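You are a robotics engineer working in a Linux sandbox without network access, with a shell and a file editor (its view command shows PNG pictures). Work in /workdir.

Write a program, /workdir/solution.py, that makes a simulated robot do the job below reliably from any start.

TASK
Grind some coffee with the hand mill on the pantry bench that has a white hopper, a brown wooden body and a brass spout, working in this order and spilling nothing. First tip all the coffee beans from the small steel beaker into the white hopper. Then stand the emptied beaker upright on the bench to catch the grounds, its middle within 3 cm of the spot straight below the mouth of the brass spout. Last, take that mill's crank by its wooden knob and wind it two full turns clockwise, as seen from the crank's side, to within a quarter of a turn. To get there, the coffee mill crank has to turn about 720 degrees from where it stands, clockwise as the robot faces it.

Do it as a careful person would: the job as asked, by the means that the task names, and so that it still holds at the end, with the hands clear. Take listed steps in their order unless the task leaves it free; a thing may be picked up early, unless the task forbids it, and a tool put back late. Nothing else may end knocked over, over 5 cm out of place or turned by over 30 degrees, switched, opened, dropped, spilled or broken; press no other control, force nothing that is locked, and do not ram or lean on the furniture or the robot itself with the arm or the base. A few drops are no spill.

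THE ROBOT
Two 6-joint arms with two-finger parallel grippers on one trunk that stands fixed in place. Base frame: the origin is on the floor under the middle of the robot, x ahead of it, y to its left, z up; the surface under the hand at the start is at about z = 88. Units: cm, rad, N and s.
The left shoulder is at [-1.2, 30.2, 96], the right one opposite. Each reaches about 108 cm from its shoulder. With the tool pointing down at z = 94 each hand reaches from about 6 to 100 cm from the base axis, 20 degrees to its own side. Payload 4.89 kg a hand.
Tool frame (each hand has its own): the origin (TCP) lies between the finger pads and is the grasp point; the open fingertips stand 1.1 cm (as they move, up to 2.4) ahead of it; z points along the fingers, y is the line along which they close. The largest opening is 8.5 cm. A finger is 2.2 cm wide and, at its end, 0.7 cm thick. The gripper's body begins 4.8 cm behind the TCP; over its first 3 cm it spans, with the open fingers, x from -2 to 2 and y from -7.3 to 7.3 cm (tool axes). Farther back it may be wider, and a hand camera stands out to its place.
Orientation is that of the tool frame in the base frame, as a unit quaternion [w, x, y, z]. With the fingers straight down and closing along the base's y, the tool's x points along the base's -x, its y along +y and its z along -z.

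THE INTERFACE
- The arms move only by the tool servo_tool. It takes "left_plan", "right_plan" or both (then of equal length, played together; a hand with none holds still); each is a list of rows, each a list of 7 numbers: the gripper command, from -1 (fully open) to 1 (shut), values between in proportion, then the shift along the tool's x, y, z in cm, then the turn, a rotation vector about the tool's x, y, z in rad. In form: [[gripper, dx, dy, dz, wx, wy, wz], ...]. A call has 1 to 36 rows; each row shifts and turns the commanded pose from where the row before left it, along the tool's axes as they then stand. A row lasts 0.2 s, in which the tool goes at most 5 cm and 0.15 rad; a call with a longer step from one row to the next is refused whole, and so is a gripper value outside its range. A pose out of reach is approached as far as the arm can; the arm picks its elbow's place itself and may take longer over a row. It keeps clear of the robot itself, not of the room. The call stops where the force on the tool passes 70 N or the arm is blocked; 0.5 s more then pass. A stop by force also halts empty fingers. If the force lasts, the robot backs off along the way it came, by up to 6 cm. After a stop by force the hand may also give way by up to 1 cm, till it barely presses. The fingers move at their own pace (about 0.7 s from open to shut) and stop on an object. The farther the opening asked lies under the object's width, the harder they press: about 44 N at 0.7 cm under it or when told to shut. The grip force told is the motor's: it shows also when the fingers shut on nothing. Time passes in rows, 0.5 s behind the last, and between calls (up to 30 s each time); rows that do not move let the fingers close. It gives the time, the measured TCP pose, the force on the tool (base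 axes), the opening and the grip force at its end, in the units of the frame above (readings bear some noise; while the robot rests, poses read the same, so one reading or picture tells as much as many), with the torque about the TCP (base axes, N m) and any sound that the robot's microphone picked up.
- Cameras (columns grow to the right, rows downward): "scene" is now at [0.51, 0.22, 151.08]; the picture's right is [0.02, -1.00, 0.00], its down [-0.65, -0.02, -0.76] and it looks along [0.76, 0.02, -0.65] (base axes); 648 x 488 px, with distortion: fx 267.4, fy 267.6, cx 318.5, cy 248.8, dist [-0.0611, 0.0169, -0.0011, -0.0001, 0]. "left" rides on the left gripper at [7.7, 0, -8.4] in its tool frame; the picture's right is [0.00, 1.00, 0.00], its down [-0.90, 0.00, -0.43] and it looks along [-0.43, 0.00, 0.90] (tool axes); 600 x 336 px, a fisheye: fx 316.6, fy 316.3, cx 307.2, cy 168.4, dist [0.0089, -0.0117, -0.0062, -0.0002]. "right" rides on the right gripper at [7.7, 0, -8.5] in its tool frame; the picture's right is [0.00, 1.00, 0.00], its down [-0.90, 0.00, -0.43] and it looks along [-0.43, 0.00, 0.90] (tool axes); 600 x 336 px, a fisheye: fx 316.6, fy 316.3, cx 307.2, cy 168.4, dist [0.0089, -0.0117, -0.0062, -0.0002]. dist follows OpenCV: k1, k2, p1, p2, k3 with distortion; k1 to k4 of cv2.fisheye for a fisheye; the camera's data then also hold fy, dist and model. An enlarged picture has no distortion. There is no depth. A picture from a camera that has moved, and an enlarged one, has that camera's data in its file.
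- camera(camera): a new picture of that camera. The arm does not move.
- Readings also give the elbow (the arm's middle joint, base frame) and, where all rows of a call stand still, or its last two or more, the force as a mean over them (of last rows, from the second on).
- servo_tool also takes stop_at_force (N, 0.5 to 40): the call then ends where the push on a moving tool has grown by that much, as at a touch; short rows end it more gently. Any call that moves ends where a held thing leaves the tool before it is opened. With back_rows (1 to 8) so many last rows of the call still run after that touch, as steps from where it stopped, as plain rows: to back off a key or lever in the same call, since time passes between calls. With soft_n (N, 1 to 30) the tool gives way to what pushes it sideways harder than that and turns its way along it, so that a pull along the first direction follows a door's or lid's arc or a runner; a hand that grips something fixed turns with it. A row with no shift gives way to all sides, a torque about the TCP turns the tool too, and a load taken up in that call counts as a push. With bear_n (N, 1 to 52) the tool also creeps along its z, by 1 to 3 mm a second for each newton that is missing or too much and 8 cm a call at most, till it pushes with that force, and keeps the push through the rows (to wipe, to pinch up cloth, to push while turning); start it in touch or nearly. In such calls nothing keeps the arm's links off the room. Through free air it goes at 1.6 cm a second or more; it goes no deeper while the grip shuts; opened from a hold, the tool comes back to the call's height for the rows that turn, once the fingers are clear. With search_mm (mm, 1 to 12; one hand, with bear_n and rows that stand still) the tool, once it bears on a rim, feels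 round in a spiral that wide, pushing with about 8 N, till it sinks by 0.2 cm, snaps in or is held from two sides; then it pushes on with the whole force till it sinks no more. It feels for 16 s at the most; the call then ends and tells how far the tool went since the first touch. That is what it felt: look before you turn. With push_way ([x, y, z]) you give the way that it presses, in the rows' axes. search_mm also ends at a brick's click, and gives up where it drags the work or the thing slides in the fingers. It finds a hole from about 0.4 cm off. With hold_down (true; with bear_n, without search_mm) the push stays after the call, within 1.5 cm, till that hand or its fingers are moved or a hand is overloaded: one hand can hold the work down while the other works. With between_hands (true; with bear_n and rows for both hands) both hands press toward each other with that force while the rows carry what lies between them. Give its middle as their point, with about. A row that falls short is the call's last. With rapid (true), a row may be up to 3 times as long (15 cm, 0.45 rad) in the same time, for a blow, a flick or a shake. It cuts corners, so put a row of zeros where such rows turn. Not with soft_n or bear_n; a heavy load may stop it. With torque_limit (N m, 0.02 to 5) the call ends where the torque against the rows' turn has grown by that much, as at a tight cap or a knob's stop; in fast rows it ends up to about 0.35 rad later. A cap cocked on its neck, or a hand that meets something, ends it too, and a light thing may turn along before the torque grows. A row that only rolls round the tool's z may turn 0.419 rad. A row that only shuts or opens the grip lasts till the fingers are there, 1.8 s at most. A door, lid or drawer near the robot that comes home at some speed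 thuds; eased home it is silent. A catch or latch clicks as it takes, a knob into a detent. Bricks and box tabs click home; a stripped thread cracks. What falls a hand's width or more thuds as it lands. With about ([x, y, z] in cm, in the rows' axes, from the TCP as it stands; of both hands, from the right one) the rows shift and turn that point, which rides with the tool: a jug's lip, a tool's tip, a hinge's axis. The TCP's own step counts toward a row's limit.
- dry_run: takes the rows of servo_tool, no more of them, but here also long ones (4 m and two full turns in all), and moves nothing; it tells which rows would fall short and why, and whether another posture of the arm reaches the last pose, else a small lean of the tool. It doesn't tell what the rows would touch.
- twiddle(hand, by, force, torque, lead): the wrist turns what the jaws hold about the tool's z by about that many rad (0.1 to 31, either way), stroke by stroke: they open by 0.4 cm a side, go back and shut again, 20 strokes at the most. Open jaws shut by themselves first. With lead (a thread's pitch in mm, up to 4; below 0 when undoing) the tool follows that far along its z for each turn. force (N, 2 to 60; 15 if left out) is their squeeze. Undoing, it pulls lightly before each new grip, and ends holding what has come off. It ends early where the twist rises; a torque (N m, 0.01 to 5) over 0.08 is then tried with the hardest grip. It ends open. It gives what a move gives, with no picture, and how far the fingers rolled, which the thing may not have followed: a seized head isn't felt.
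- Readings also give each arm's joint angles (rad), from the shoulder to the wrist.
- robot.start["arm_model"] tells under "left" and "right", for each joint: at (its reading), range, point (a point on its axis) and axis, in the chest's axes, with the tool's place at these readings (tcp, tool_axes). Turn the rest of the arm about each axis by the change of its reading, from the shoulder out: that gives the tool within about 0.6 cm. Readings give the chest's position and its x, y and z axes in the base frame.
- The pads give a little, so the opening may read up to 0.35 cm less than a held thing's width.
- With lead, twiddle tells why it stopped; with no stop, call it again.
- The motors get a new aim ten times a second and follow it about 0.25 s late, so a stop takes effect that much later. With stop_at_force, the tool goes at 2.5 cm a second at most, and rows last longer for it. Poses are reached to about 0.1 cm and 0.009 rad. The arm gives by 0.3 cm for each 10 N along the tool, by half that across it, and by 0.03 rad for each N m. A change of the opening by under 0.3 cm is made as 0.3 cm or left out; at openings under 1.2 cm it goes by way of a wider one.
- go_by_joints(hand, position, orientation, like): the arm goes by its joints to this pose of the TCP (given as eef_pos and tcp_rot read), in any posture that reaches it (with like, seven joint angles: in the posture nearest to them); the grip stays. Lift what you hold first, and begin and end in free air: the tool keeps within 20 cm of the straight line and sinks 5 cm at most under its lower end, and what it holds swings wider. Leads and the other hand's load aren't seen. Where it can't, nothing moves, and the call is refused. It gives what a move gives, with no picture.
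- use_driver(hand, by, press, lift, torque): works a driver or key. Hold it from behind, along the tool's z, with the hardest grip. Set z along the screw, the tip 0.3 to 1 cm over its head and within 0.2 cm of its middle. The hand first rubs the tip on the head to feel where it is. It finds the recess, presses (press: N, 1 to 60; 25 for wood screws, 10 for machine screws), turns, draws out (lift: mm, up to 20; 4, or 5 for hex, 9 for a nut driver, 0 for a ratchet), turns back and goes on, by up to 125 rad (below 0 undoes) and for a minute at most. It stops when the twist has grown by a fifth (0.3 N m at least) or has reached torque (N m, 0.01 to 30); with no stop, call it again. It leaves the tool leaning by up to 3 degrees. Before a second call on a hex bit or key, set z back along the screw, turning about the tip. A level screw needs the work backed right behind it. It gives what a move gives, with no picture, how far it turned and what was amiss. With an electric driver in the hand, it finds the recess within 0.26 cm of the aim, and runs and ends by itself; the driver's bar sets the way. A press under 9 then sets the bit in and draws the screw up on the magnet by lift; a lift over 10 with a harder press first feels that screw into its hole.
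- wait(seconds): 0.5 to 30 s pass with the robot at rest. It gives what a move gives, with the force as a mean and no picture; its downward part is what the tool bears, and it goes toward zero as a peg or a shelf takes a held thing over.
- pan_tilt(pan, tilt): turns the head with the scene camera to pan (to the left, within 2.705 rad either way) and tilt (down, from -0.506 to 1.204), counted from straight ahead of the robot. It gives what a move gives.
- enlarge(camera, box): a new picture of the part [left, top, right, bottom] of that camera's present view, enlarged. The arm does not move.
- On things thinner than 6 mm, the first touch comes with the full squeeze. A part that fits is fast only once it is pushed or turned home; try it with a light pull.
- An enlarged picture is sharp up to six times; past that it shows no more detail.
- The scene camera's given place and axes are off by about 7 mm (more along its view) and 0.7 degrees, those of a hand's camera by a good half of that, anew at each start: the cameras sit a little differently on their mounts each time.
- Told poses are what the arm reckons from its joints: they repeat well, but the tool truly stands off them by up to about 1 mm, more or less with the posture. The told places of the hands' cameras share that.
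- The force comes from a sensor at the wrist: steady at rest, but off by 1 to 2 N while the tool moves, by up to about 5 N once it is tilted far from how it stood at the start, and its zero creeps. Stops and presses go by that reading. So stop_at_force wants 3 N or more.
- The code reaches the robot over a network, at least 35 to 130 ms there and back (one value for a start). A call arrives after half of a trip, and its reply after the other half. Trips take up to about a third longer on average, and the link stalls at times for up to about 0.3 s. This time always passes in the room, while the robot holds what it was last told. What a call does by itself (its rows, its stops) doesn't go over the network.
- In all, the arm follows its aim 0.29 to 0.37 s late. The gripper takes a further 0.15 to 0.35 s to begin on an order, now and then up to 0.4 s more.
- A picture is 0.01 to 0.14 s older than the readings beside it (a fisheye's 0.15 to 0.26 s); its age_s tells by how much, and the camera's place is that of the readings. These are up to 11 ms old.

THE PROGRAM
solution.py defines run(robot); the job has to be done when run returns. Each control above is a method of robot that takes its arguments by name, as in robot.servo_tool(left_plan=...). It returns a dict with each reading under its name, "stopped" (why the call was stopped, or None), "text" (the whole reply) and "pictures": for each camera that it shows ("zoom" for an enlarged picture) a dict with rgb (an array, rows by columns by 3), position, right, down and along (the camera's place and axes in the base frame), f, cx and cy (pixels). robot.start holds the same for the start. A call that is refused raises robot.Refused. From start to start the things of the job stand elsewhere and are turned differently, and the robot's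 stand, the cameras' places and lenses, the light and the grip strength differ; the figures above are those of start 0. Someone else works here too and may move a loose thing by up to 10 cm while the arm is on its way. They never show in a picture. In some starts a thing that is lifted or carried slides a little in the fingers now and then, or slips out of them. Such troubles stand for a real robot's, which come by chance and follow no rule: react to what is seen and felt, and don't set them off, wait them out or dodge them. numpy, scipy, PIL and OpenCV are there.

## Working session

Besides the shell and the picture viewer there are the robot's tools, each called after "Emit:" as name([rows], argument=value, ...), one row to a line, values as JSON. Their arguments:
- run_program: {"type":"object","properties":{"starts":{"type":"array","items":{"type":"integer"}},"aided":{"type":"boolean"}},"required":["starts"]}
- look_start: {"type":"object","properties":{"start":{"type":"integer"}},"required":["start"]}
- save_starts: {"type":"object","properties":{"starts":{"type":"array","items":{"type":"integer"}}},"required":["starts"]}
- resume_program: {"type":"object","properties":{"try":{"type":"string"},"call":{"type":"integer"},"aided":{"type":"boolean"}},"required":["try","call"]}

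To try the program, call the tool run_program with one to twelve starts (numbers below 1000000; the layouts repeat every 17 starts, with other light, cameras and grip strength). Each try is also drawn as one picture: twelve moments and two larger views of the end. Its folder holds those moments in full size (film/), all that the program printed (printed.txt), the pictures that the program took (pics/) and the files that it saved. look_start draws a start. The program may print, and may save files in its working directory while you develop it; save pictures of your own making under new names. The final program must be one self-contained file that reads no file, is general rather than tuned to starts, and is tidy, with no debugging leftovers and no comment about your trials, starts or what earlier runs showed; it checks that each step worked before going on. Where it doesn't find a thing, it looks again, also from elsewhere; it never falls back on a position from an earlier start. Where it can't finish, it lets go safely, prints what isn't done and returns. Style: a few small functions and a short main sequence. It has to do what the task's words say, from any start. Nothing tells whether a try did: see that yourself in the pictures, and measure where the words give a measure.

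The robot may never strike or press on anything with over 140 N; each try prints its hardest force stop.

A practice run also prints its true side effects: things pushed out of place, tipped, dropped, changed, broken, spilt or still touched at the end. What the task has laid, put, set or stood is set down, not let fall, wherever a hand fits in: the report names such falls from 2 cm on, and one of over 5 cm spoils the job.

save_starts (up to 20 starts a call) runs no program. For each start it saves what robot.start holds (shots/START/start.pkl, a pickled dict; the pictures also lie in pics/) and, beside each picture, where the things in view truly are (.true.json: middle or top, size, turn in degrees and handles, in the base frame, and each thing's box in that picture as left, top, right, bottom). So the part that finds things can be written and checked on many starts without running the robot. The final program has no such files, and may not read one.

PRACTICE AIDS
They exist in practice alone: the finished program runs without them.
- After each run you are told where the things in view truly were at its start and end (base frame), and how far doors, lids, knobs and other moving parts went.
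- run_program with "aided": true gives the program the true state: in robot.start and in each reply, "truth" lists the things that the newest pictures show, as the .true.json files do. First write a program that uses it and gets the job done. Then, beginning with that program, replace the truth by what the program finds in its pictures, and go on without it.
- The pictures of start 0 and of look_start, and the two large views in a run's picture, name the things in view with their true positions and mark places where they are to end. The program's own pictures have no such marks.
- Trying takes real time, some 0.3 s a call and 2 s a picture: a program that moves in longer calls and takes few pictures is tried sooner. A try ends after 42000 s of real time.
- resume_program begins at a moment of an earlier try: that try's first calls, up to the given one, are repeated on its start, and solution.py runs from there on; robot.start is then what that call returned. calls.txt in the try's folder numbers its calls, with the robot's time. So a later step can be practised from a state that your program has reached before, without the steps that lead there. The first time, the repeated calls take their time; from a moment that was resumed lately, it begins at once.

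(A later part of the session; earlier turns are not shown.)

```bash
cd /workdir; ls; ls runs; ls dev; cat dev/aided1.py
```

```text
dev
pics
runs
shots
solution.py
start0
002_start0
003_start0
004_start3
005_start3
006_start3
007_start3
008_start3
009_start10
009_start5
010_start0
010_start1
010_start11
010_start12
010_start13
010_start2
010_start3
010_start4
010_start6
010_start7
010_start8
010_start9
aided1.py
an1.py
an2.py
base.py
cam.py
kin.py
mont.py
import numpy as np, cv2
from scipy.spatial.transform import Rotation
np.set_printoptions(precision=2,suppress=True,linewidth=200)
rad=np.radians
UP=np.array([0,0,1.]); BENCH=88.
CUP_R,CUP_H=3.3,8.5
class Lost(Exception): pass
class Unfinished(Exception): pass
def unit(v): return v/np.linalg.norm(v)
def heading(yaw): return np.array([np.cos(yaw),np.sin(yaw),0])
def turn(v): return Rotation.from_rotvec(v).as_matrix()
def facing(yaw,pitch,roll=0.):
    z=heading(yaw)*np.cos(pitch)-UP*np.sin(pitch); y=np.cross(heading(yaw),UP)
    return np.stack([np.cross(y,z),y,z],1)@turn([0,0,roll])
class Arm:
    def __init__(s,robot,state,side):
        s.robot,s.state,s.side=robot,state,side; s.sign=1 if side=='left' else -1; s.jaws=-1; s.held=None
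        s.base=np.array([6,42.*s.sign,96])
    def read(s,k): return np.array(s.state[f'{s.side}_{k}'],float)
    def pose(s): return s.read('eef_pos'),Rotation.from_quat(s.read('tcp_rot'),scalar_first=True).as_matrix()
    def call(s,name,**k):
        r=getattr(s.robot,name)(**k); s.state.update(r)
        if r['stopped']: print('STOP',s.state['clock'],s.read('eef_pos'),r['stopped'][:110])
        if s.held and (s.read('opening')<s.held or 'left the tool' in (r['stopped'] or '')):
            s.held=None; raise Lost()
        return r
    def bearing(s,p): return np.arctan2(*(p-s.base)[1::-1])
    def joints(s,p,R,high=True):
        W=p-24.2*R[:,2]; v=W-s.base
        az=s.bearing(W)+s.sign*np.arcsin(min(1,13.4/np.hypot(*v[:2])))
        d=heading(az); j=np.cross(UP,d); f=-1 if high else 1
        d5=f*unit(np.cross(R[:,2],j)); w=v-10*d5; r,h=w@d,w[2]
        q4=np.arccos(np.clip((r*r+h*h-42.5**2-39.2**2)/(2*42.5*39.2),-1,1)); q2=np.arctan2(r,h)-np.arctan2(39.2*np.sin(q4),42.5+39.2*np.cos(q4))
        q5=(q2+q4-np.arctan2(-d5[2],d5@d)+1.3)%(2*np.pi)-1.3
        return [float(x) for x in(-s.sign*az,q2,0,q4,q5,f*np.arccos(-s.sign*R[:,2]@j),s.sign*np.arctan2(np.cross(d5,R[:,0])@R[:,2],-d5@R[:,0]))]
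    def follow(s,poses,**k):
        for i in range(0,len(poses),36):
            p,R=s.pose(); rows=[]
            for p2,R2 in poses[i:i+36]:
                rows.append([s.jaws,*map(float,R.T@(p2-p)),*map(float,Rotation.from_matrix(R.T@R2).as_rotvec())]); p,R=p2,R2
            r=s.call('servo_tool',**{s.side+'_plan':rows},**k)
            if r['stopped']: return r['stopped']
    def move(s,p2,R2=None,v=3.,**k):
        p,R=s.pose(); R2=R if R2 is None else R2; p2=np.array(p2,float)
        w=Rotation.from_matrix(R.T@R2).as_rotvec()
        n=int(np.ceil(1.57*max(np.linalg.norm(p2-p)/v,np.linalg.norm(w)/.13,.5)))
        u=(1-np.cos(np.pi*np.arange(1,n+1)/n))/2
        return s.follow([(p+(p2-p)*t,R@turn(w*t)) for t in u],**k)
    def grip(s,g):
        s.jaws=g; s.held=None; s.call('servo_tool',**{s.side+'_plan':[[g,0,0,0,0,0,0]]})
    def swing(s,p,R,high=True):
        s.call('go_by_joints',hand=s.side,position=p.tolist(),orientation=Rotation.from_matrix(R).as_quat(scalar_first=True).tolist(),like=s.joints(p,R,high))
    def look(s,cam=None):
        cam=cam or s.side; return s.call('camera',camera=cam)['pictures'][cam]
    def show(s,tag):
        print(tag,'t',s.state['clock'],s.read('eef_pos'),'F',s.read('ft_force'),'M',s.read('moment'),'open',s.read('opening'),s.read('grip_force'))
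import json
LOG=[]
def truth(arm,name,tag,cam=None):
    pic=arm.look(cam); t={t['name']:t for t in arm.state['truth']}
    p,R=arm.pose()
    import pickle
    LOG.append(dict(tag=tag,pic=pic,truth=t,p=p,R=R,clock=arm.state['clock'],opening=float(arm.read('opening')))); pickle.dump(LOG,open('log.pkl','wb'))
    return t.get(name)
CUP='beaker of coffee beans'
def see_cup(arm,tag,cam=None):
    t=truth(arm,CUP,tag,cam)
    if t is None: raise Unfinished('not seen')
    if t['tilt']>20: print(t); raise Unfinished('lying')
    return np.array([*t['centre'][:2],BENCH])
def in_hand(arm,tag):
    t=truth(arm,CUP,tag); p,R=arm.pose(); c=R.T@(t['centre']-p); print(tag,'t',arm.state['clock'],'in hand',c,t['tilt'],arm.read('opening'))
    return c
def close_on(arm,cup,R,way,depth):
    for k in range(4):
        g=cup+(CUP_H-depth)*UP
        arm.move(g-way,R); new=see_cup(arm,'near')
        if np.linalg.norm(new-cup)>1.5: print('moved',cup,new,arm.state['clock']); cup=new; continue
        cup=new; g=cup+(CUP_H-depth)*UP
        arm.move(g,R,v=1.5); new=see_cup(arm,'at')
        if np.linalg.norm(new-cup)>1: print('moved late',cup,new); arm.move(g-way); cup=new; continue
        arm.grip(1); arm.show('gripped'); arm.held=5.5; return
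def set_down(arm,g):
    arm.move(g+1*UP,v=1.5); arm.move(g-1.5*UP,v=.3,stop_at_force=4); arm.show('down'); arm.grip(-1)
def take(arm,mill):
    cup=see_cup(arm,'scene','scene')
    if np.hypot(*(cup-arm.base)[:2])<50:
        R=facing(arm.bearing(cup)+np.pi,np.pi/2)
        if arm.read('joint angles')[5]<0: arm.move(arm.pose()[0]*[1,1,0]+125*UP); arm.swing(cup+40*UP,R,False)
        arm.move(cup+30*UP,R); cup=see_cup(arm,'high')
        close_on(arm,cup,R,-10.5*UP,2.5); in_hand(arm,'topheld')
        p,R=arm.pose(); g=mill+[-22,10,6]
        arm.move(p+1.5*UP,v=1); arm.move(g+1.5*UP,v=2); in_hand(arm,'topcarried'); set_down(arm,g); arm.move(g+10*UP); cup=see_cup(arm,'staged'); arm.move(g+[-5,5,36])
    if arm.read('joint angles')[5]>0:
        view=np.array([max(mill[0]-24,45),mill[1]+16,128]); arm.swing(view,facing(np.arctan2(*(mill-view)[1::-1]),rad(20))); truth(arm,'','mill')
    yaw=arm.bearing(cup); R=facing(yaw,rad(15)); way=7*heading(yaw)-8.2*UP
    arm.move(cup-way+15*UP,R); cup=see_cup(arm,'high')
    close_on(arm,cup,R,way,3.2)
    return in_hand(arm,'held')
def block(x,y,z,n=7): return np.array(np.meshgrid(np.linspace(*x,n),np.linspace(*y,n),np.linspace(*z,n))).reshape(3,-1).T
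HAND=np.vstack([block((-1.1,1.1),(-4.7,4.7),(-2,2)),block((-1.9,1.9),(-6.5,6.5),(-5,-2.2)),block((-1.5,1.5),(-7,7),(-9,-4)),block((-5.6,10),(-2.5,2.5),(-13,-7.5))])
def pour_pose(mill,rim,axis,yaw,pitch,roll):
    R=facing(yaw,pitch,roll); A=R@axis; d=unit(A*[1,1,0]); down=np.cross(np.cross(UP,d),A)
    lip=R@rim+CUP_R*down
    P=np.vstack([HAND@R.T,lip-np.linspace(0,CUP_H,30)[:,None]*A])-lip-1.2*d
    h=max(1.2,(.8-P[:,2]-2*np.maximum(0,np.hypot(P[:,0],P[:,1])-6.2)).max())
    return mill+(32+h)*UP-1.2*d-lip,R
def pour(arm,mill,c):
    p,R=arm.pose(); axis=R.T@UP
    arm.move(p+1.5*UP,v=1); in_hand(arm,'lifted')
    yaw=arm.bearing(mill); front=mill-20*heading(yaw)
    arm.move(front+7*UP,facing(yaw,rad(15)),v=2); in_hand(arm,'front')
    arm.move(front+40*UP); rim=in_hand(arm,'up')+4.25*axis
    for pitch in rad(np.arange(25,-11,-5)):
        if min(arm.joints(*pour_pose(mill,rim,axis,yaw,pitch,rad(r)))[3] for r in (30,60,90,120))>.4: break
    print('pitch',np.degrees(pitch))
    arm.move(*pour_pose(mill,rim,axis,yaw,pitch,rad(30)),v=2)
    for a,b,step in ((30,75,3),(75,100,1.5),(100,120,.75),(120,145,1.5)):
        rim=in_hand(arm,f'roll{a}')+4.25*axis
        arm.follow([pour_pose(mill,rim,axis,yaw,pitch,rad(r)) for r in np.arange(a+step,b+.01,step)])
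    in_hand(arm,'rolled')
    arm.follow([pour_pose(mill,rim,axis,yaw,pitch,rad(r)) for r in np.arange(140,29,-5)])
    arm.move(front+40*UP,facing(yaw,rad(15)),v=2); in_hand(arm,'emptied')
def place(arm,mill):
    spot=mill+[0,12.7,0]; yaw=arm.bearing(spot); R=facing(yaw,rad(15)); p=arm.pose()[0]
    arm.move([p[0],p[1],BENCH+7.5],R,v=2.5); c=in_hand(arm,'low')
    g=spot+4.25*UP-R@c
    arm.move(g+1.5*UP,v=2); in_hand(arm,'spot'); set_down(arm,g)
    arm.move(g-7*heading(yaw)+UP,v=1.5); print('placed',see_cup(arm,'placed')-spot); arm.move(g-15*heading(yaw)+8*UP); see_cup(arm,'placed')
    arm.move(g-15*heading(yaw)+36*UP); arm.move(np.array([52,32,140.]),facing(rad(-10),rad(20)))
def wind(arm,mill):
    c=mill+[-13,0,20]; knob=lambda a:c+8.5*np.array([0,np.sin(a),-np.cos(a)])
    arm.swing(np.array([max(mill[0]-27,42),mill[1],128]),facing(rad(10),rad(10)))
    arm.move(c+[-12,0,4],facing(0,0)); truth(arm,'','crank')
    arm.move(knob(0)-[7,0,0],facing(0,0,-np.pi/2)); truth(arm,'','knob'); arm.move(knob(0),v=1.5)
    for k in range(4):
        a0=k*np.pi; arm.grip(1); arm.held=1.8
        arm.follow([(knob(a0+a),facing(0,0,a-np.pi/2)) for a in rad(np.arange(5,181,5))]); arm.show(f'{k*180+180}')
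        arm.grip(-.3); truth(arm,'coffee mill crank','released')
        if k<3: arm.follow([(knob(a0+np.pi),facing(0,0,a)) for a in rad(np.arange(82,-91,-7.8))])
    arm.grip(-1); arm.move(knob(0)-[8,0,0]); arm.move(c+[-12,0,4],facing(0,0)); truth(arm,'','crank'); arm.move(np.array([45,-30,135.]),facing(rad(20),rad(20))); truth(arm,'','end','scene')
import builtins
OUT=open('out.txt','w')
def print(*a): builtins.print(*a,file=OUT,flush=True)
def run(robot):
    state=dict(robot.start); L,Rt=Arm(robot,state,'left'),Arm(robot,state,'right')
    mill=np.array({t['name']:t for t in state['truth']}['coffee mill crank']['pivot'])+[5.7,0,-20]
    Rt.move([32,-42,140]); emptied=False
    try:
        for attempt in range(4):
            try:
                c=take(L,mill)
                if not emptied: pour(L,mill,c); emptied=True
                else: L.move(L.pose()[0]+1.5*UP)
                place(L,mill); break
            except Lost:
                L.show('LOST'); print(truth(L,CUP,'lost')); L.grip(-1); p=L.pose()[0]; L.move([p[0]-4,p[1]+3,max(p[2],115)]); print(truth(L,CUP,'lost2')); L.move(np.array([52,32,135.]),facing(rad(-10),rad(20))); print(truth(L,CUP,'lost3','scene'))
        wind(Rt,mill)
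    except (Unfinished,Lost) as e: print('not done',repr(e))
```

```bash
cd /workdir; cat dev/cam.py dev/mont.py dev/kin.py; for s in 0 3; do echo == $s; cat runs/010_start$s/out.txt; done; nproc; free -g
```

```text
import numpy as np, cv2, json
def load(path):
    p=json.load(open(path[:-4]+'.json'))
    for k in ('position','right','down','along','dist'):
        if k in p: p[k]=np.array(p[k],float)
    p['rgb']=cv2.imread(path)[:,:,::-1].copy()
    return p
def K(p): return np.array([[p['f'],0,p['cx']],[0,p.get('fy',p['f']),p['cy']],[0,0,1.]])
def rays(p,uv):
    uv=np.asarray(uv,float).reshape(-1,1,2)
    if p.get('model')=='fisheye': n=cv2.fisheye.undistortPoints(uv,K(p),np.array(p['dist']))
    else: n=cv2.undistortPoints(uv,K(p),np.array(p.get('dist',np.zeros(5))))
    n=n.reshape(-1,2)
    return n[:,:1]*p['right']+n[:,1:]*p['down']+p['along']
def hit(p,uv,axis,val):
    d=rays(p,uv); t=(val-p['position'][axis])/d[:,axis]
    return p['position']+d*t[:,None]
def proj(p,X):
    X=np.asarray(X,float).reshape(-1,3)-p['position']
    c=np.stack([X@p['right'],X@p['down'],X@p['along']],1).reshape(-1,1,3)
    z=np.zeros(3)
    if p.get('model')=='fisheye': return cv2.fisheye.projectPoints(c,z,z,K(p),np.array(p['dist']))[0].reshape(-1,2)
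    return cv2.projectPoints(c,z,z,K(p),np.array(p.get('dist',np.zeros(5))))[0].reshape(-1,2)
import cv2,numpy as np,sys
def mont(ims,out,cols=3,scale=1.0):
    ims=[cv2.imread(i) if isinstance(i,str) else i for i in ims]
    if scale!=1: ims=[cv2.resize(i,None,fx=scale,fy=scale,interpolation=cv2.INTER_AREA if scale<1 else cv2.INTER_CUBIC) for i in ims]
    W=max(i.shape[1] for i in ims); rows=[]
    for r in range(0,len(ims),cols):
        s=ims[r:r+cols]; H=max(i.shape[0] for i in s)
        c=np.zeros((H,W*min(cols,len(ims)),3),np.uint8)
        for k,i in enumerate(s): c[:i.shape[0],k*W:k*W+i.shape[1]]=i
        rows.append(c)
    cv2.imwrite(out,np.vstack(rows))
if __name__=='__main__':
    ims=[]
    for f in sys.argv[3:]:
        i=cv2.imread(f); cv2.putText(i,f.split('/')[-1][:-4],(4,14),0,0.45,(0,255,0),1); ims.append(i)
    mont(ims,'/workdir/pics/a.png',int(sys.argv[1]),float(sys.argv[2]))
import numpy as np, pickle
from scipy.spatial.transform import Rotation as Rot
UP=np.array([0,0,1.])
SIDE={'left':1,'right':-1}
def tool(yaw,pitch):
    z=np.array([np.cos(yaw)*np.cos(pitch),np.sin(yaw)*np.cos(pitch),-np.sin(pitch)])
    y=np.array([np.sin(yaw),-np.cos(yaw),0])
    return np.stack([np.cross(y,z),y,z],1)
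def ik(hand,p,R,flip=True):
    s=SIDE[hand]; base=np.array([6,42.*s,96]); W=p-24.2*R[:,2]; v=W-base
    rho=np.hypot(*v[:2])
    if rho<13.5: return None
    az=np.arctan2(v[1],v[0])+s*np.arcsin(13.4/rho)
    d=np.array([np.cos(az),np.sin(az),0]); j=np.cross(UP,d); inner=-s*j
    d5=np.cross(R[:,2],j); d5/=np.linalg.norm(d5)   # forward for tool down
    if flip: d5=-d5
    W1=W-10*d5; r=(W1-base)@d; h=W1[2]-96; L=np.hypot(r,h)
    c=(L*L-42.5**2-39.2**2)/(2*42.5*39.2)
    if abs(c)>1: return None
    q4=np.arccos(c); q2=np.arctan2(r,h)-np.arctan2(39.2*np.sin(q4),42.5+39.2*np.cos(q4))
    q5=q2+q4-np.arctan2(-d5[2],d5@d)
    q5=(q5+1.3)%(2*np.pi)-1.3
    q6=np.arccos(R[:,2]@inner)*(-1 if flip else 1)
    q7=-s*np.arctan2(np.cross(-d5,R[:,0])@R[:,2],-d5@R[:,0])
    E=base+42.5*(np.sin(q2)*d+np.cos(q2)*UP)
    W1f=W1-12.7*inner
    caps={'base':(base-10*UP,base+2*UP,6),'sh':(base+3.8*inner,base+15.8*inner,6),'upper':(base+13.8*inner,E+13.8*inner,5),
      'elbow':(E+2.7*inner,E+14.7*inner,5.8),'fore':(E+.7*inner,W1f,3.8),'w1':(W1f-2*inner,W1,4),'w2':(W1-d5,W+d5,4),
      'w3':(W-2*R[:,2],W+14*R[:,2],4),'cam':(p+R@[7.7,0,-9],p+R@[5,0,-11],2.5),'link':(p+R@[0,-5.3,-6.3],p+R@[0,5.3,-6.3],2.2)}
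    return np.array([-s*az,q2,0,q4,q5,q6,q7]),caps
RANGE=np.array([[-2.96706, 2.96706], [-1.65806, 1.95477], [-1, 1], [0.03491, 2.86234], [-1.15192, 4.76475], [-2.96706, 2.96706], [-3.05433, 3.05433]])
def segd(a,b,c,d):
    t=np.linspace(0,1,25)[:,None]; P=a+(b-a)*t; u=d-c
    k=np.clip((P-c)@u/max(u@u,1e-9),0,1)[:,None]
    return np.linalg.norm(P-c-k*u,axis=1).min()
def selfclear(caps):
    out=[]
    mast=(np.array([-8,0,80.]),np.array([-6,0,155.]),4)
    for a in ('w1','w2','w3','cam','link'):
        for b in ('base','sh','upper')+(('fore',) if a in('cam','link','w3') else ()):
            out.append((segd(*caps[a][:2],*caps[b][:2])-caps[a][2]-caps[b][2],a+'-'+b))
    for a in caps: out.append((segd(*caps[a][:2],*mast[:2])-caps[a][2]-4,a+'-mast'))
    return min(out)
def room(m):
    o=np.array([m[0],m[1],88.]); A=lambda *v:o+np.array(v,float)
    return {'hop':(A(0,0,27),A(0,0,28),6),'body':(A(0,0,5),A(0,0,20),7),'knob':(A(-14.3,0,11.5),A(-9,0,11.5),1.3),'arm':(A(-8,0,11.5),A(-8,0,20),1.5),
     'spout':(A(0,12.7,14),A(0,12.7,16.5),1.4),'dish':(A(-28,40,0),A(-28,47,0),4.5),'funnel':(A(-29,60,0),A(-29,60,11),2),'jar':(A(-30,-30,0),A(-30,-62,0),5),'jar2':(A(-30,-30,10),A(-30,-62,10),5),
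     'press':(A(6,50,0),A(6,50,50),5),'scale':(A(3,-46,0),A(3,-46,20),13)}
def roomclear(caps,m):
    out=[]
    for a,(p,q,r) in caps.items():
        if a in('base','sh'): continue
        for b,(c,d,r2) in room(m).items(): out.append((segd(p,q,c,d)-r-r2,a+'-'+b))
        if a!='upper': out.append((min(p[2],q[2])-r-88,a+'-bench'))
        out.append((m[0]+19.5-max(p[0],q[0])-r,a+'-wall'))
    return min(out)
def fk(model,q):
    R=np.eye(3); t=np.zeros(3)
    for a,pt,ax,qq in zip(model['at'],model['point'],model['axis'],q):
        r=Rot.from_rotvec(np.array(ax)*(qq-a)).as_matrix(); t=t+R@(np.array(pt)-r@pt); R=R@r
    return R@model['tcp']+t+[0,0,96],R@np.array(model['tool_axes']).T
if __name__=='__main__':
    np.set_printoptions(precision=2,suppress=True,linewidth=200)
    d=pickle.load(open('../shots/0/start.pkl','rb'))
    for h in SIDE:
        for fl in (True,False):
            R=tool(.3,.3)@Rot.from_rotvec([0,0,.4]).as_matrix()
            q,c=ik(h,np.array([50,3,100.]),R,fl); p,R2=fk(d['arm_model'][h],q); print(h,fl,q,p,np.abs(R-R2).max())
    for h in SIDE:
        print(h)
        for x in range(24,72,6):
            row=''
            for y in range(42,-30,-6):
                ok=[]
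                for yaw in range(-100,101,10):
                    good=True
                    for back in (0,8):
                        R=tool(np.radians(yaw),np.radians(15))
                        r=ik(h,np.array([x,y,93.5])-back*R[:,2],R)
                        if r is None or (r[0]<RANGE[:,0]+.05).any() or (r[0]>RANGE[:,1]-.05).any() or abs(np.sin(r[0][5]))<.4 or selfclear(r[1])[0]<3 or min(r[1]['w1'][0][2],r[1]['w1'][1][2])<100: good=False
                    if good: ok.append(yaw)
                row+=(f'{ok[0]:4d}:{ok[-1]:<4d}' if ok else '    -    ')+'|'
            print(x,row)
== 0
gripped t 14.0 [30.64 12.47 94.03] F [-0.4  0.1  0.8] M [-0.02 -0.06  0.02] open 6.7 43.1
topheld t 14.0 in hand [ 0.06 -0.01  1.73] 0 6.7
topcarried t 19.3 in hand [0.12 0.02 1.8 ] 0 6.7
STOP 22.5 [43.07 -5.01 94.03] stopped in row 9 (left hand): the force on the tool changed by as much as was asked; the commanded pose now li
down t 22.5 [43.07 -5.01 94.03] F [-0.4 -0.1  0.3] M [-0.04 -0.08  0.01] open 6.7 43.2
gripped t 43.4 [42.87 -4.99 93.25] F [-3.1 -0.6  0.7] M [-0.01 -0.03  0.33] open 6.55 43.6
held t 43.4 in hand [-0.91 -0.02  0.27] 0 6.55
lifted t 44.7 in hand [-0.93  0.01  0.29] 0 6.55
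front t 46.8 in hand [-0.98 -0.01  0.27] 0 6.55
up t 51.1 in hand [-0.92 -0.01  0.32] 0 6.55
pitch 20.0
roll30 t 55.2 in hand [-0.98 -0.01  0.22] 29 6.47
roll75 t 58.9 in hand [-0.98  0.02  0.15] 70 6.47
roll100 t 62.8 in hand [-1.01  0.08  0.17] 92 6.47
roll120 t 68.8 in hand [-0.97  0.07  0.16] 110 6.47
rolled t 72.7 in hand [-1.02  0.    0.19] 129 6.47
emptied t 82.1 in hand [-0.96 -0.05  0.03] 3 6.4
STOP 86.8 [50.39 -1.21 95.58] stopped in row 21 (left hand): the held thing left the tool; the commanded pose is now the measured one
LOST t 86.8 [50.39 -1.21 95.58] F [-2.3 -1.1  0.2] M [-0.04  0.08  0.18] open 1.37 7.9
{'name': 'beaker of coffee beans', 'centre': [54.1, -0.5, 93.7], 'size': [6.8, 6.6, 8.5], 'yaw': -107.0, 'tilt': 50, 'foot_top_z': [87.4, 100.0]}
{'name': 'beaker of coffee beans', 'centre': [51.7, 4.5, 91.2], 'size': [6.8, 6.6, 8.5], 'yaw': -140.0, 'tilt': 87, 'foot_top_z': [86.3, 96.1]}
{'name': 'beaker of coffee beans', 'centre': [51.7, 4.5, 91.2], 'size': [6.8, 6.6, 8.5], 'yaw': -140.0, 'tilt': 87, 'foot_top_z': [86.3, 96.1]}
{'name': 'beaker of coffee beans', 'centre': [51.7, 4.5, 91.2], 'size': [6.8, 6.6, 8.5], 'yaw': -140.0, 'tilt': 87, 'foot_top_z': [86.3, 96.1]}
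not done Unfinished('lying')
== 3
gripped t 17.7 [56.19  7.13 93.32] F [-3.4  1.1  0.2] M [-0.06 -0.01  0.11] open 6.4 44.5
held t 17.7 in hand [-0.98  0.02  0.29] 0 6.4
lifted t 19.1 in hand [-1.01 -0.    0.33] 0 6.4
front t 21.6 in hand [-1.01  0.01  0.33] 0 6.4
up t 26.0 in hand [-0.98  0.01  0.34] 0 6.4
pitch 0.0
roll30 t 30.6 in hand [-0.96  0.01  0.27] 34 6.4
roll75 t 34.4 in hand [-1.01  0.02  0.34] 75 6.4
roll100 t 38.4 in hand [-0.96  0.03  0.28] 99 6.4
roll120 t 44.4 in hand [-1.04 -0.04  0.31] 118 6.4
rolled t 48.5 in hand [-0.99 -0.04  0.26] 142 6.4
emptied t 58.4 in hand [-0.76 -0.   -0.08] 1 6.36
low t 63.4 in hand [-0.72 -0.01 -0.06] 1 6.36
STOP 67.2 [80.21  2.64 94.36] stopped in row 14 (left hand): the held thing left the tool; the commanded pose is now the measured one
LOST t 67.2 [80.21  2.64 94.36] F [-3.6  2.   0.3] M [-0.08  0.09  0.05] open 4.99 22.5
{'name': 'beaker of coffee beans', 'centre': [80.4, 2.3, 99.4], 'size': [6.8, 6.6, 8.5], 'yaw': -103.0, 'tilt': 16, 'foot_top_z': [94.1, 104.6]}
{'name': 'beaker of coffee beans', 'centre': [72.8, 13.1, 91.2], 'size': [6.8, 6.6, 8.5], 'yaw': -145.0, 'tilt': 87, 'foot_top_z': [86.4, 96.0]}
{'name': 'beaker of coffee beans', 'centre': [72.8, 13.1, 91.2], 'size': [6.8, 6.6, 8.5], 'yaw': -145.0, 'tilt': 87, 'foot_top_z': [86.4, 96.0]}
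{'name': 'beaker of coffee beans', 'centre': [72.8, 13.1, 91.2], 'size': [6.8, 6.6, 8.5], 'yaw': -145.0, 'tilt': 87, 'foot_top_z': [86.4, 96.0]}
not done Unfinished('lying')
2
               total        used        free      shared  buff/cache   available
Mem:               3           0           3           0           0           3
Swap:              0           0           0
```

```bash
cd /workdir; for s in 8 9 2 6 13; do echo == $s; cut -c1-190 runs/010_start$s/out.txt; done; ls runs/010_start3
```

```text
== 8
gripped t 18.0 [60.08 20.3  93.36] F [ 1.7 -0.7  2.4] M [ 0.17  0.35 -0.03] open 6.51 42.9
held t 18.0 in hand [-1.02 -0.    0.29] 0 6.51
lifted t 19.5 in hand [-1.09  0.01  0.32] 0 6.51
front t 22.7 in hand [-1.69  0.    0.38] 1 6.51
up t 27.1 in hand [-2.68  0.07  0.41] 2 6.56
pitch 5.0
roll30 t 31.6 in hand [-2.45  0.02  0.15] 32 6.51
roll75 t 35.4 in hand [-2.4   0.01  0.14] 74 6.51
roll100 t 39.5 in hand [-2.45 -0.01  0.12] 97 6.51
roll120 t 45.5 in hand [-2.45 -0.01  0.16] 116 6.51
rolled t 49.6 in hand [-2.21  0.04  0.02] 137 6.49
emptied t 59.5 in hand [-2.19  0.    0.09] 5 6.49
STOP 64.3 [63.18  5.81 95.49] stopped in row 21 (left hand): the held thing left the tool; the commanded pose is now the measured one
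LOST t 64.3 [63.18  5.81 95.49] F [ 1.9 -1.1  2.5] M [0.24 0.38 0.01] open 2.0 1.9
{'name': 'beaker of coffee beans', 'centre': [66.3, 7.2, 93.1], 'size': [6.8, 6.6, 8.5], 'yaw': 80.0, 'tilt': 41, 'foot_top_z': [87.0, 99.2]}
{'name': 'beaker of coffee beans', 'centre': [61.6, 9.9, 91.2], 'size': [6.8, 6.6, 8.5], 'yaw': 57.0, 'tilt': 87, 'foot_top_z': [87.0, 95.4]}
{'name': 'beaker of coffee beans', 'centre': [61.6, 9.9, 91.2], 'size': [6.8, 6.6, 8.5], 'yaw': 57.0, 'tilt': 87, 'foot_top_z': [87.0, 95.4]}
{'name': 'beaker of coffee beans', 'centre': [61.6, 9.9, 91.2], 'size': [6.8, 6.6, 8.5], 'yaw': 57.0, 'tilt': 87, 'foot_top_z': [87.0, 95.4]}
not done Unfinished('lying')
== 9
gripped t 18.2 [42.96 -2.19 93.3 ] F [-0.5 -1.1  0.5] M [0.07 0.08 0.15] open 6.51 34.9
held t 18.2 in hand [-0.95  0.11  0.3 ] 0 6.51
lifted t 19.6 in hand [-1.02  0.11  0.32] 0 6.51
front t 23.2 in hand [-1.89  0.07  0.5 ] 0 6.6
up t 27.6 in hand [-2.92  0.17  0.76] 1 6.64
pitch 25.0
roll30 t 31.5 in hand [-2.89  0.17  0.8 ] 29 6.64
roll75 t 35.3 in hand [-2.91  0.03  0.78] 70 6.64
roll100 t 39.3 in hand [-2.87  0.03  0.73] 91 6.64
roll120 t 45.3 in hand [-2.88  0.01  0.78] 108 6.64
rolled t 49.2 in hand [-2.91 -0.03  0.76] 126 6.64
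emptied t 58.5 in hand [-2.66  0.14  0.97] 3 6.56
STOP 63.0 [53.34 10.82 96.42] stopped in row 19 (left hand): the held thing left the tool; the commanded pose is now the measured one
LOST t 63.0 [53.34 10.82 96.42] F [-0.6 -1.3  0.8] M [0.07 0.11 0.21] open 1.32 1.8
{'name': 'beaker of coffee beans', 'centre': [61.3, 13.1, 91.2], 'size': [6.8, 6.6, 8.5], 'yaw': -54.0, 'tilt': 87, 'foot_top_z': [87.4, 95.0]}
{'name': 'beaker of coffee beans', 'centre': [61.2, 16.6, 91.2], 'size': [6.8, 6.6, 8.5], 'yaw': -86.0, 'tilt': 87, 'foot_top_z': [86.6, 95.8]}
{'name': 'beaker of coffee beans', 'centre': [61.2, 16.6, 91.2], 'size': [6.8, 6.6, 8.5], 'yaw': -86.0, 'tilt': 87, 'foot_top_z': [86.6, 95.8]}
{'name': 'beaker of coffee beans', 'centre': [61.2, 16.6, 91.2], 'size': [6.8, 6.6, 8.5], 'yaw': -86.0, 'tilt': 87, 'foot_top_z': [86.6, 95.8]}
not done Unfinished('lying')
== 2
gripped t 15.2 [41.69  9.51 94.02] F [-0.1 -0.2  0.1] M [ 0.02 -0.01  0.01] open 6.63 38.7
topheld t 15.2 in hand [-0.01 -0.01  1.72] 0 6.63
topcarried t 20.2 in hand [ 0.07 -0.01  1.8 ] 0 6.63
STOP 23.4 [57.98  4.97 94.01] stopped in row 8 (left hand): the force on the tool changed by as much as was asked; the commanded pose now li
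down t 23.4 [57.98  4.97 94.01] F [0.3 0.1 1. ] M [0.   0.06 0.02] open 6.63 38.8
gripped t 45.3 [58.01  5.01 93.27] F [ 2.3 -2.1 -0.3] M [0.06 0.09 0.11] open 6.45 39.7
held t 45.3 in hand [-0.94  0.01  0.25] 0 6.45
lifted t 46.7 in hand [-0.97  0.01  0.28] 0 6.45
front t 48.5 in hand [-0.9  -0.    0.27] 0 6.45
up t 53.0 in hand [-0.98 -0.02  0.28] 0 6.45
pitch 10.0
roll30 t 57.4 in hand [-1.03  0.04  0.26] 30 6.45
roll75 t 61.3 in hand [-0.97  0.03  0.3 ] 73 6.45
roll100 t 65.3 in hand [-0.95 -0.01  0.34] 96 6.45
roll120 t 71.3 in hand [-0.91 -0.03  0.33] 115 6.45
rolled t 75.4 in hand [-0.93  0.04  0.33] 136 6.45
emptied t 85.2 in hand [-0.96  0.    0.33] 0 6.45
low t 90.2 in hand [-0.97  0.01  0.35] 0 6.45
spot t 93.9 in hand [-0.95  0.04  0.29] 0 6.45
STOP 97.2 [79.93  7.74 93.29] stopped in row 9 (left hand): the force on the tool changed by as much as was asked; the commanded pose now li
down t 97.2 [79.93  7.74 93.29] F [ 2.6 -2.   1.5] M [0.1  0.15 0.15] open 6.4 39.8
placed [0. 0. 0.]
180 t 134.8 [ 66.98  -4.74 116.67] F [-2.3  6.2  3.4] M [ 0.32 -0.17 -0.25] open 2.52 40.0
360 t 151.9 [67.07 -5.2  99.66] F [ 0.9 -1.  15.5] M [-0.15 -0.16 -0.08] open 2.52 40.3
540 t 168.8 [ 66.8   -4.47 116.52] F [-9.1 11.4 19.5] M [ 0.33  0.16 -0.23] open 2.47 39.6
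STOP 179.5 [ 67.1   -7.33 115.18] stopped in row 4 (right hand): the held thing left the tool; the commanded pose is now the measured one
not done Lost()
== 6
gripped t 19.4 [45.45 -4.71 93.29] F [ 1.7 -2.1 -2.4] M [-0.17 -0.2  -0.08] open 6.39 42.5
held t 19.4 in hand [-0.95 -0.04  0.28] 0 6.39
lifted t 20.9 in hand [-1.02 -0.04  0.31] 0 6.39
front t 25.1 in hand [-0.73  0.04 -0.15] 3 6.36
up t 29.6 in hand [-0.68  0.02 -0.1 ] 3 6.36
pitch 20.0
roll30 t 34.0 in hand [-0.68  0.04 -0.04] 28 6.36
roll75 t 38.0 in hand [-0.64  0.08 -0.1 ] 70 6.36
roll100 t 42.1 in hand [-0.58  0.12 -0.06] 92 6.36
roll120 t 48.3 in hand [-0.66  0.05 -0.06] 109 6.36
rolled t 52.5 in hand [-0.54 -0.01 -0.13] 128 6.36
emptied t 62.2 in hand [-0.26 -0.   -0.38] 7 6.32
low t 67.3 in hand [-0.3   0.   -0.43] 7 6.32
spot t 71.2 in hand [-0.28  0.08 -0.35] 7 6.32
STOP 74.5 [75.45 12.49 92.7 ] stopped in row 8 (left hand): the force on the tool changed by as much as was asked; the commanded pose now li
down t 74.5 [75.45 12.49 92.7 ] F [ 2.2 -2.4 -0.3] M [ 0.05 -0.06  0.1 ] open 6.32 39.4
placed [ 0.2 -0.2  0. ]
180 t 112.4 [ 61.97   0.29 116.51] F [-5.4  1.1 -0.6] M [ 0.2  -0.01  0.31] open 2.52 43.3
360 t 129.5 [62.11 -0.36 99.53] F [ 0.3 -6.6  1.7] M [-0.05  0.16  0.46] open 2.48 42.8
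540 t 146.5 [ 61.98   0.3  116.44] F [-0.7  4.1 -9.3] M [0.11 0.12 0.28] open 2.48 42.6
STOP 161.9 [ 62.06  -7.15 103.46] stopped in row 25 (right hand): the held thing left the tool; the commanded pose is now the measured one
not done Lost()
== 13
gripped t 18.4 [ 32.51 -12.33  93.32] F [-0.2  0.4  3. ] M [ 0.45  0.17 -0.01] open 6.51 28.4
held t 18.4 in hand [-0.96 -0.05  0.36] 0 6.51
lifted t 19.8 in hand [-0.98  0.02  0.27] 0 6.51
front t 24.9 in hand [-0.98  0.    0.23] 0 6.51
up t 29.3 in hand [-0.98  0.06  0.28] 0 6.51
pitch 20.0
roll30 t 33.5 in hand [-0.97 -0.06  0.3 ] 29 6.51
roll75 t 37.4 in hand [-1.08 -0.06  0.21] 71 6.51
roll100 t 41.4 in hand [-1.08 -0.05  0.25] 93 6.51
roll120 t 47.4 in hand [-1.05 -0.04  0.24] 111 6.51
rolled t 51.5 in hand [-1.11  0.01  0.27] 130 6.51
emptied t 60.8 in hand [-1.02 -0.03  0.24] 0 6.51
low t 65.8 in hand [-1.08  0.03  0.31] 1 6.51
spot t 69.3 in hand [-0.98 -0.07  0.29] 1 6.51
STOP 72.6 [70.03  2.72 93.33] stopped in row 9 (left hand): the force on the tool changed by as much as was asked; the commanded pose now li
down t 72.6 [70.03  2.72 93.33] F [-0.3 -0.1  3.9] M [ 0.33  0.35 -0.02] open 6.51 28.3
placed [0.1 0.  0. ]
180 t 109.9 [ 56.94  -9.87 116.59] F [-5.4  2.   3.9] M [0.25 0.29 0.06] open 2.52 28.8
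360 t 126.7 [ 57.07 -10.24  99.59] F [ 0.5 -6.   8.9] M [0.17 0.43 0.19] open 2.48 29.0
540 t 143.6 [ 56.86  -9.65 116.5 ] F [-6.8  5.6 11.3] M [0.22 0.51 0.11] open 2.48 28.7
STOP 156.2 [ 57.05 -18.29 110.  ] stopped in row 15 (right hand): the held thing left the tool; the commanded pose is now the measured one
not done Lost()
calls.txt
film
film.png
log.pkl
out.txt
pics
printed.txt
solution.py
```

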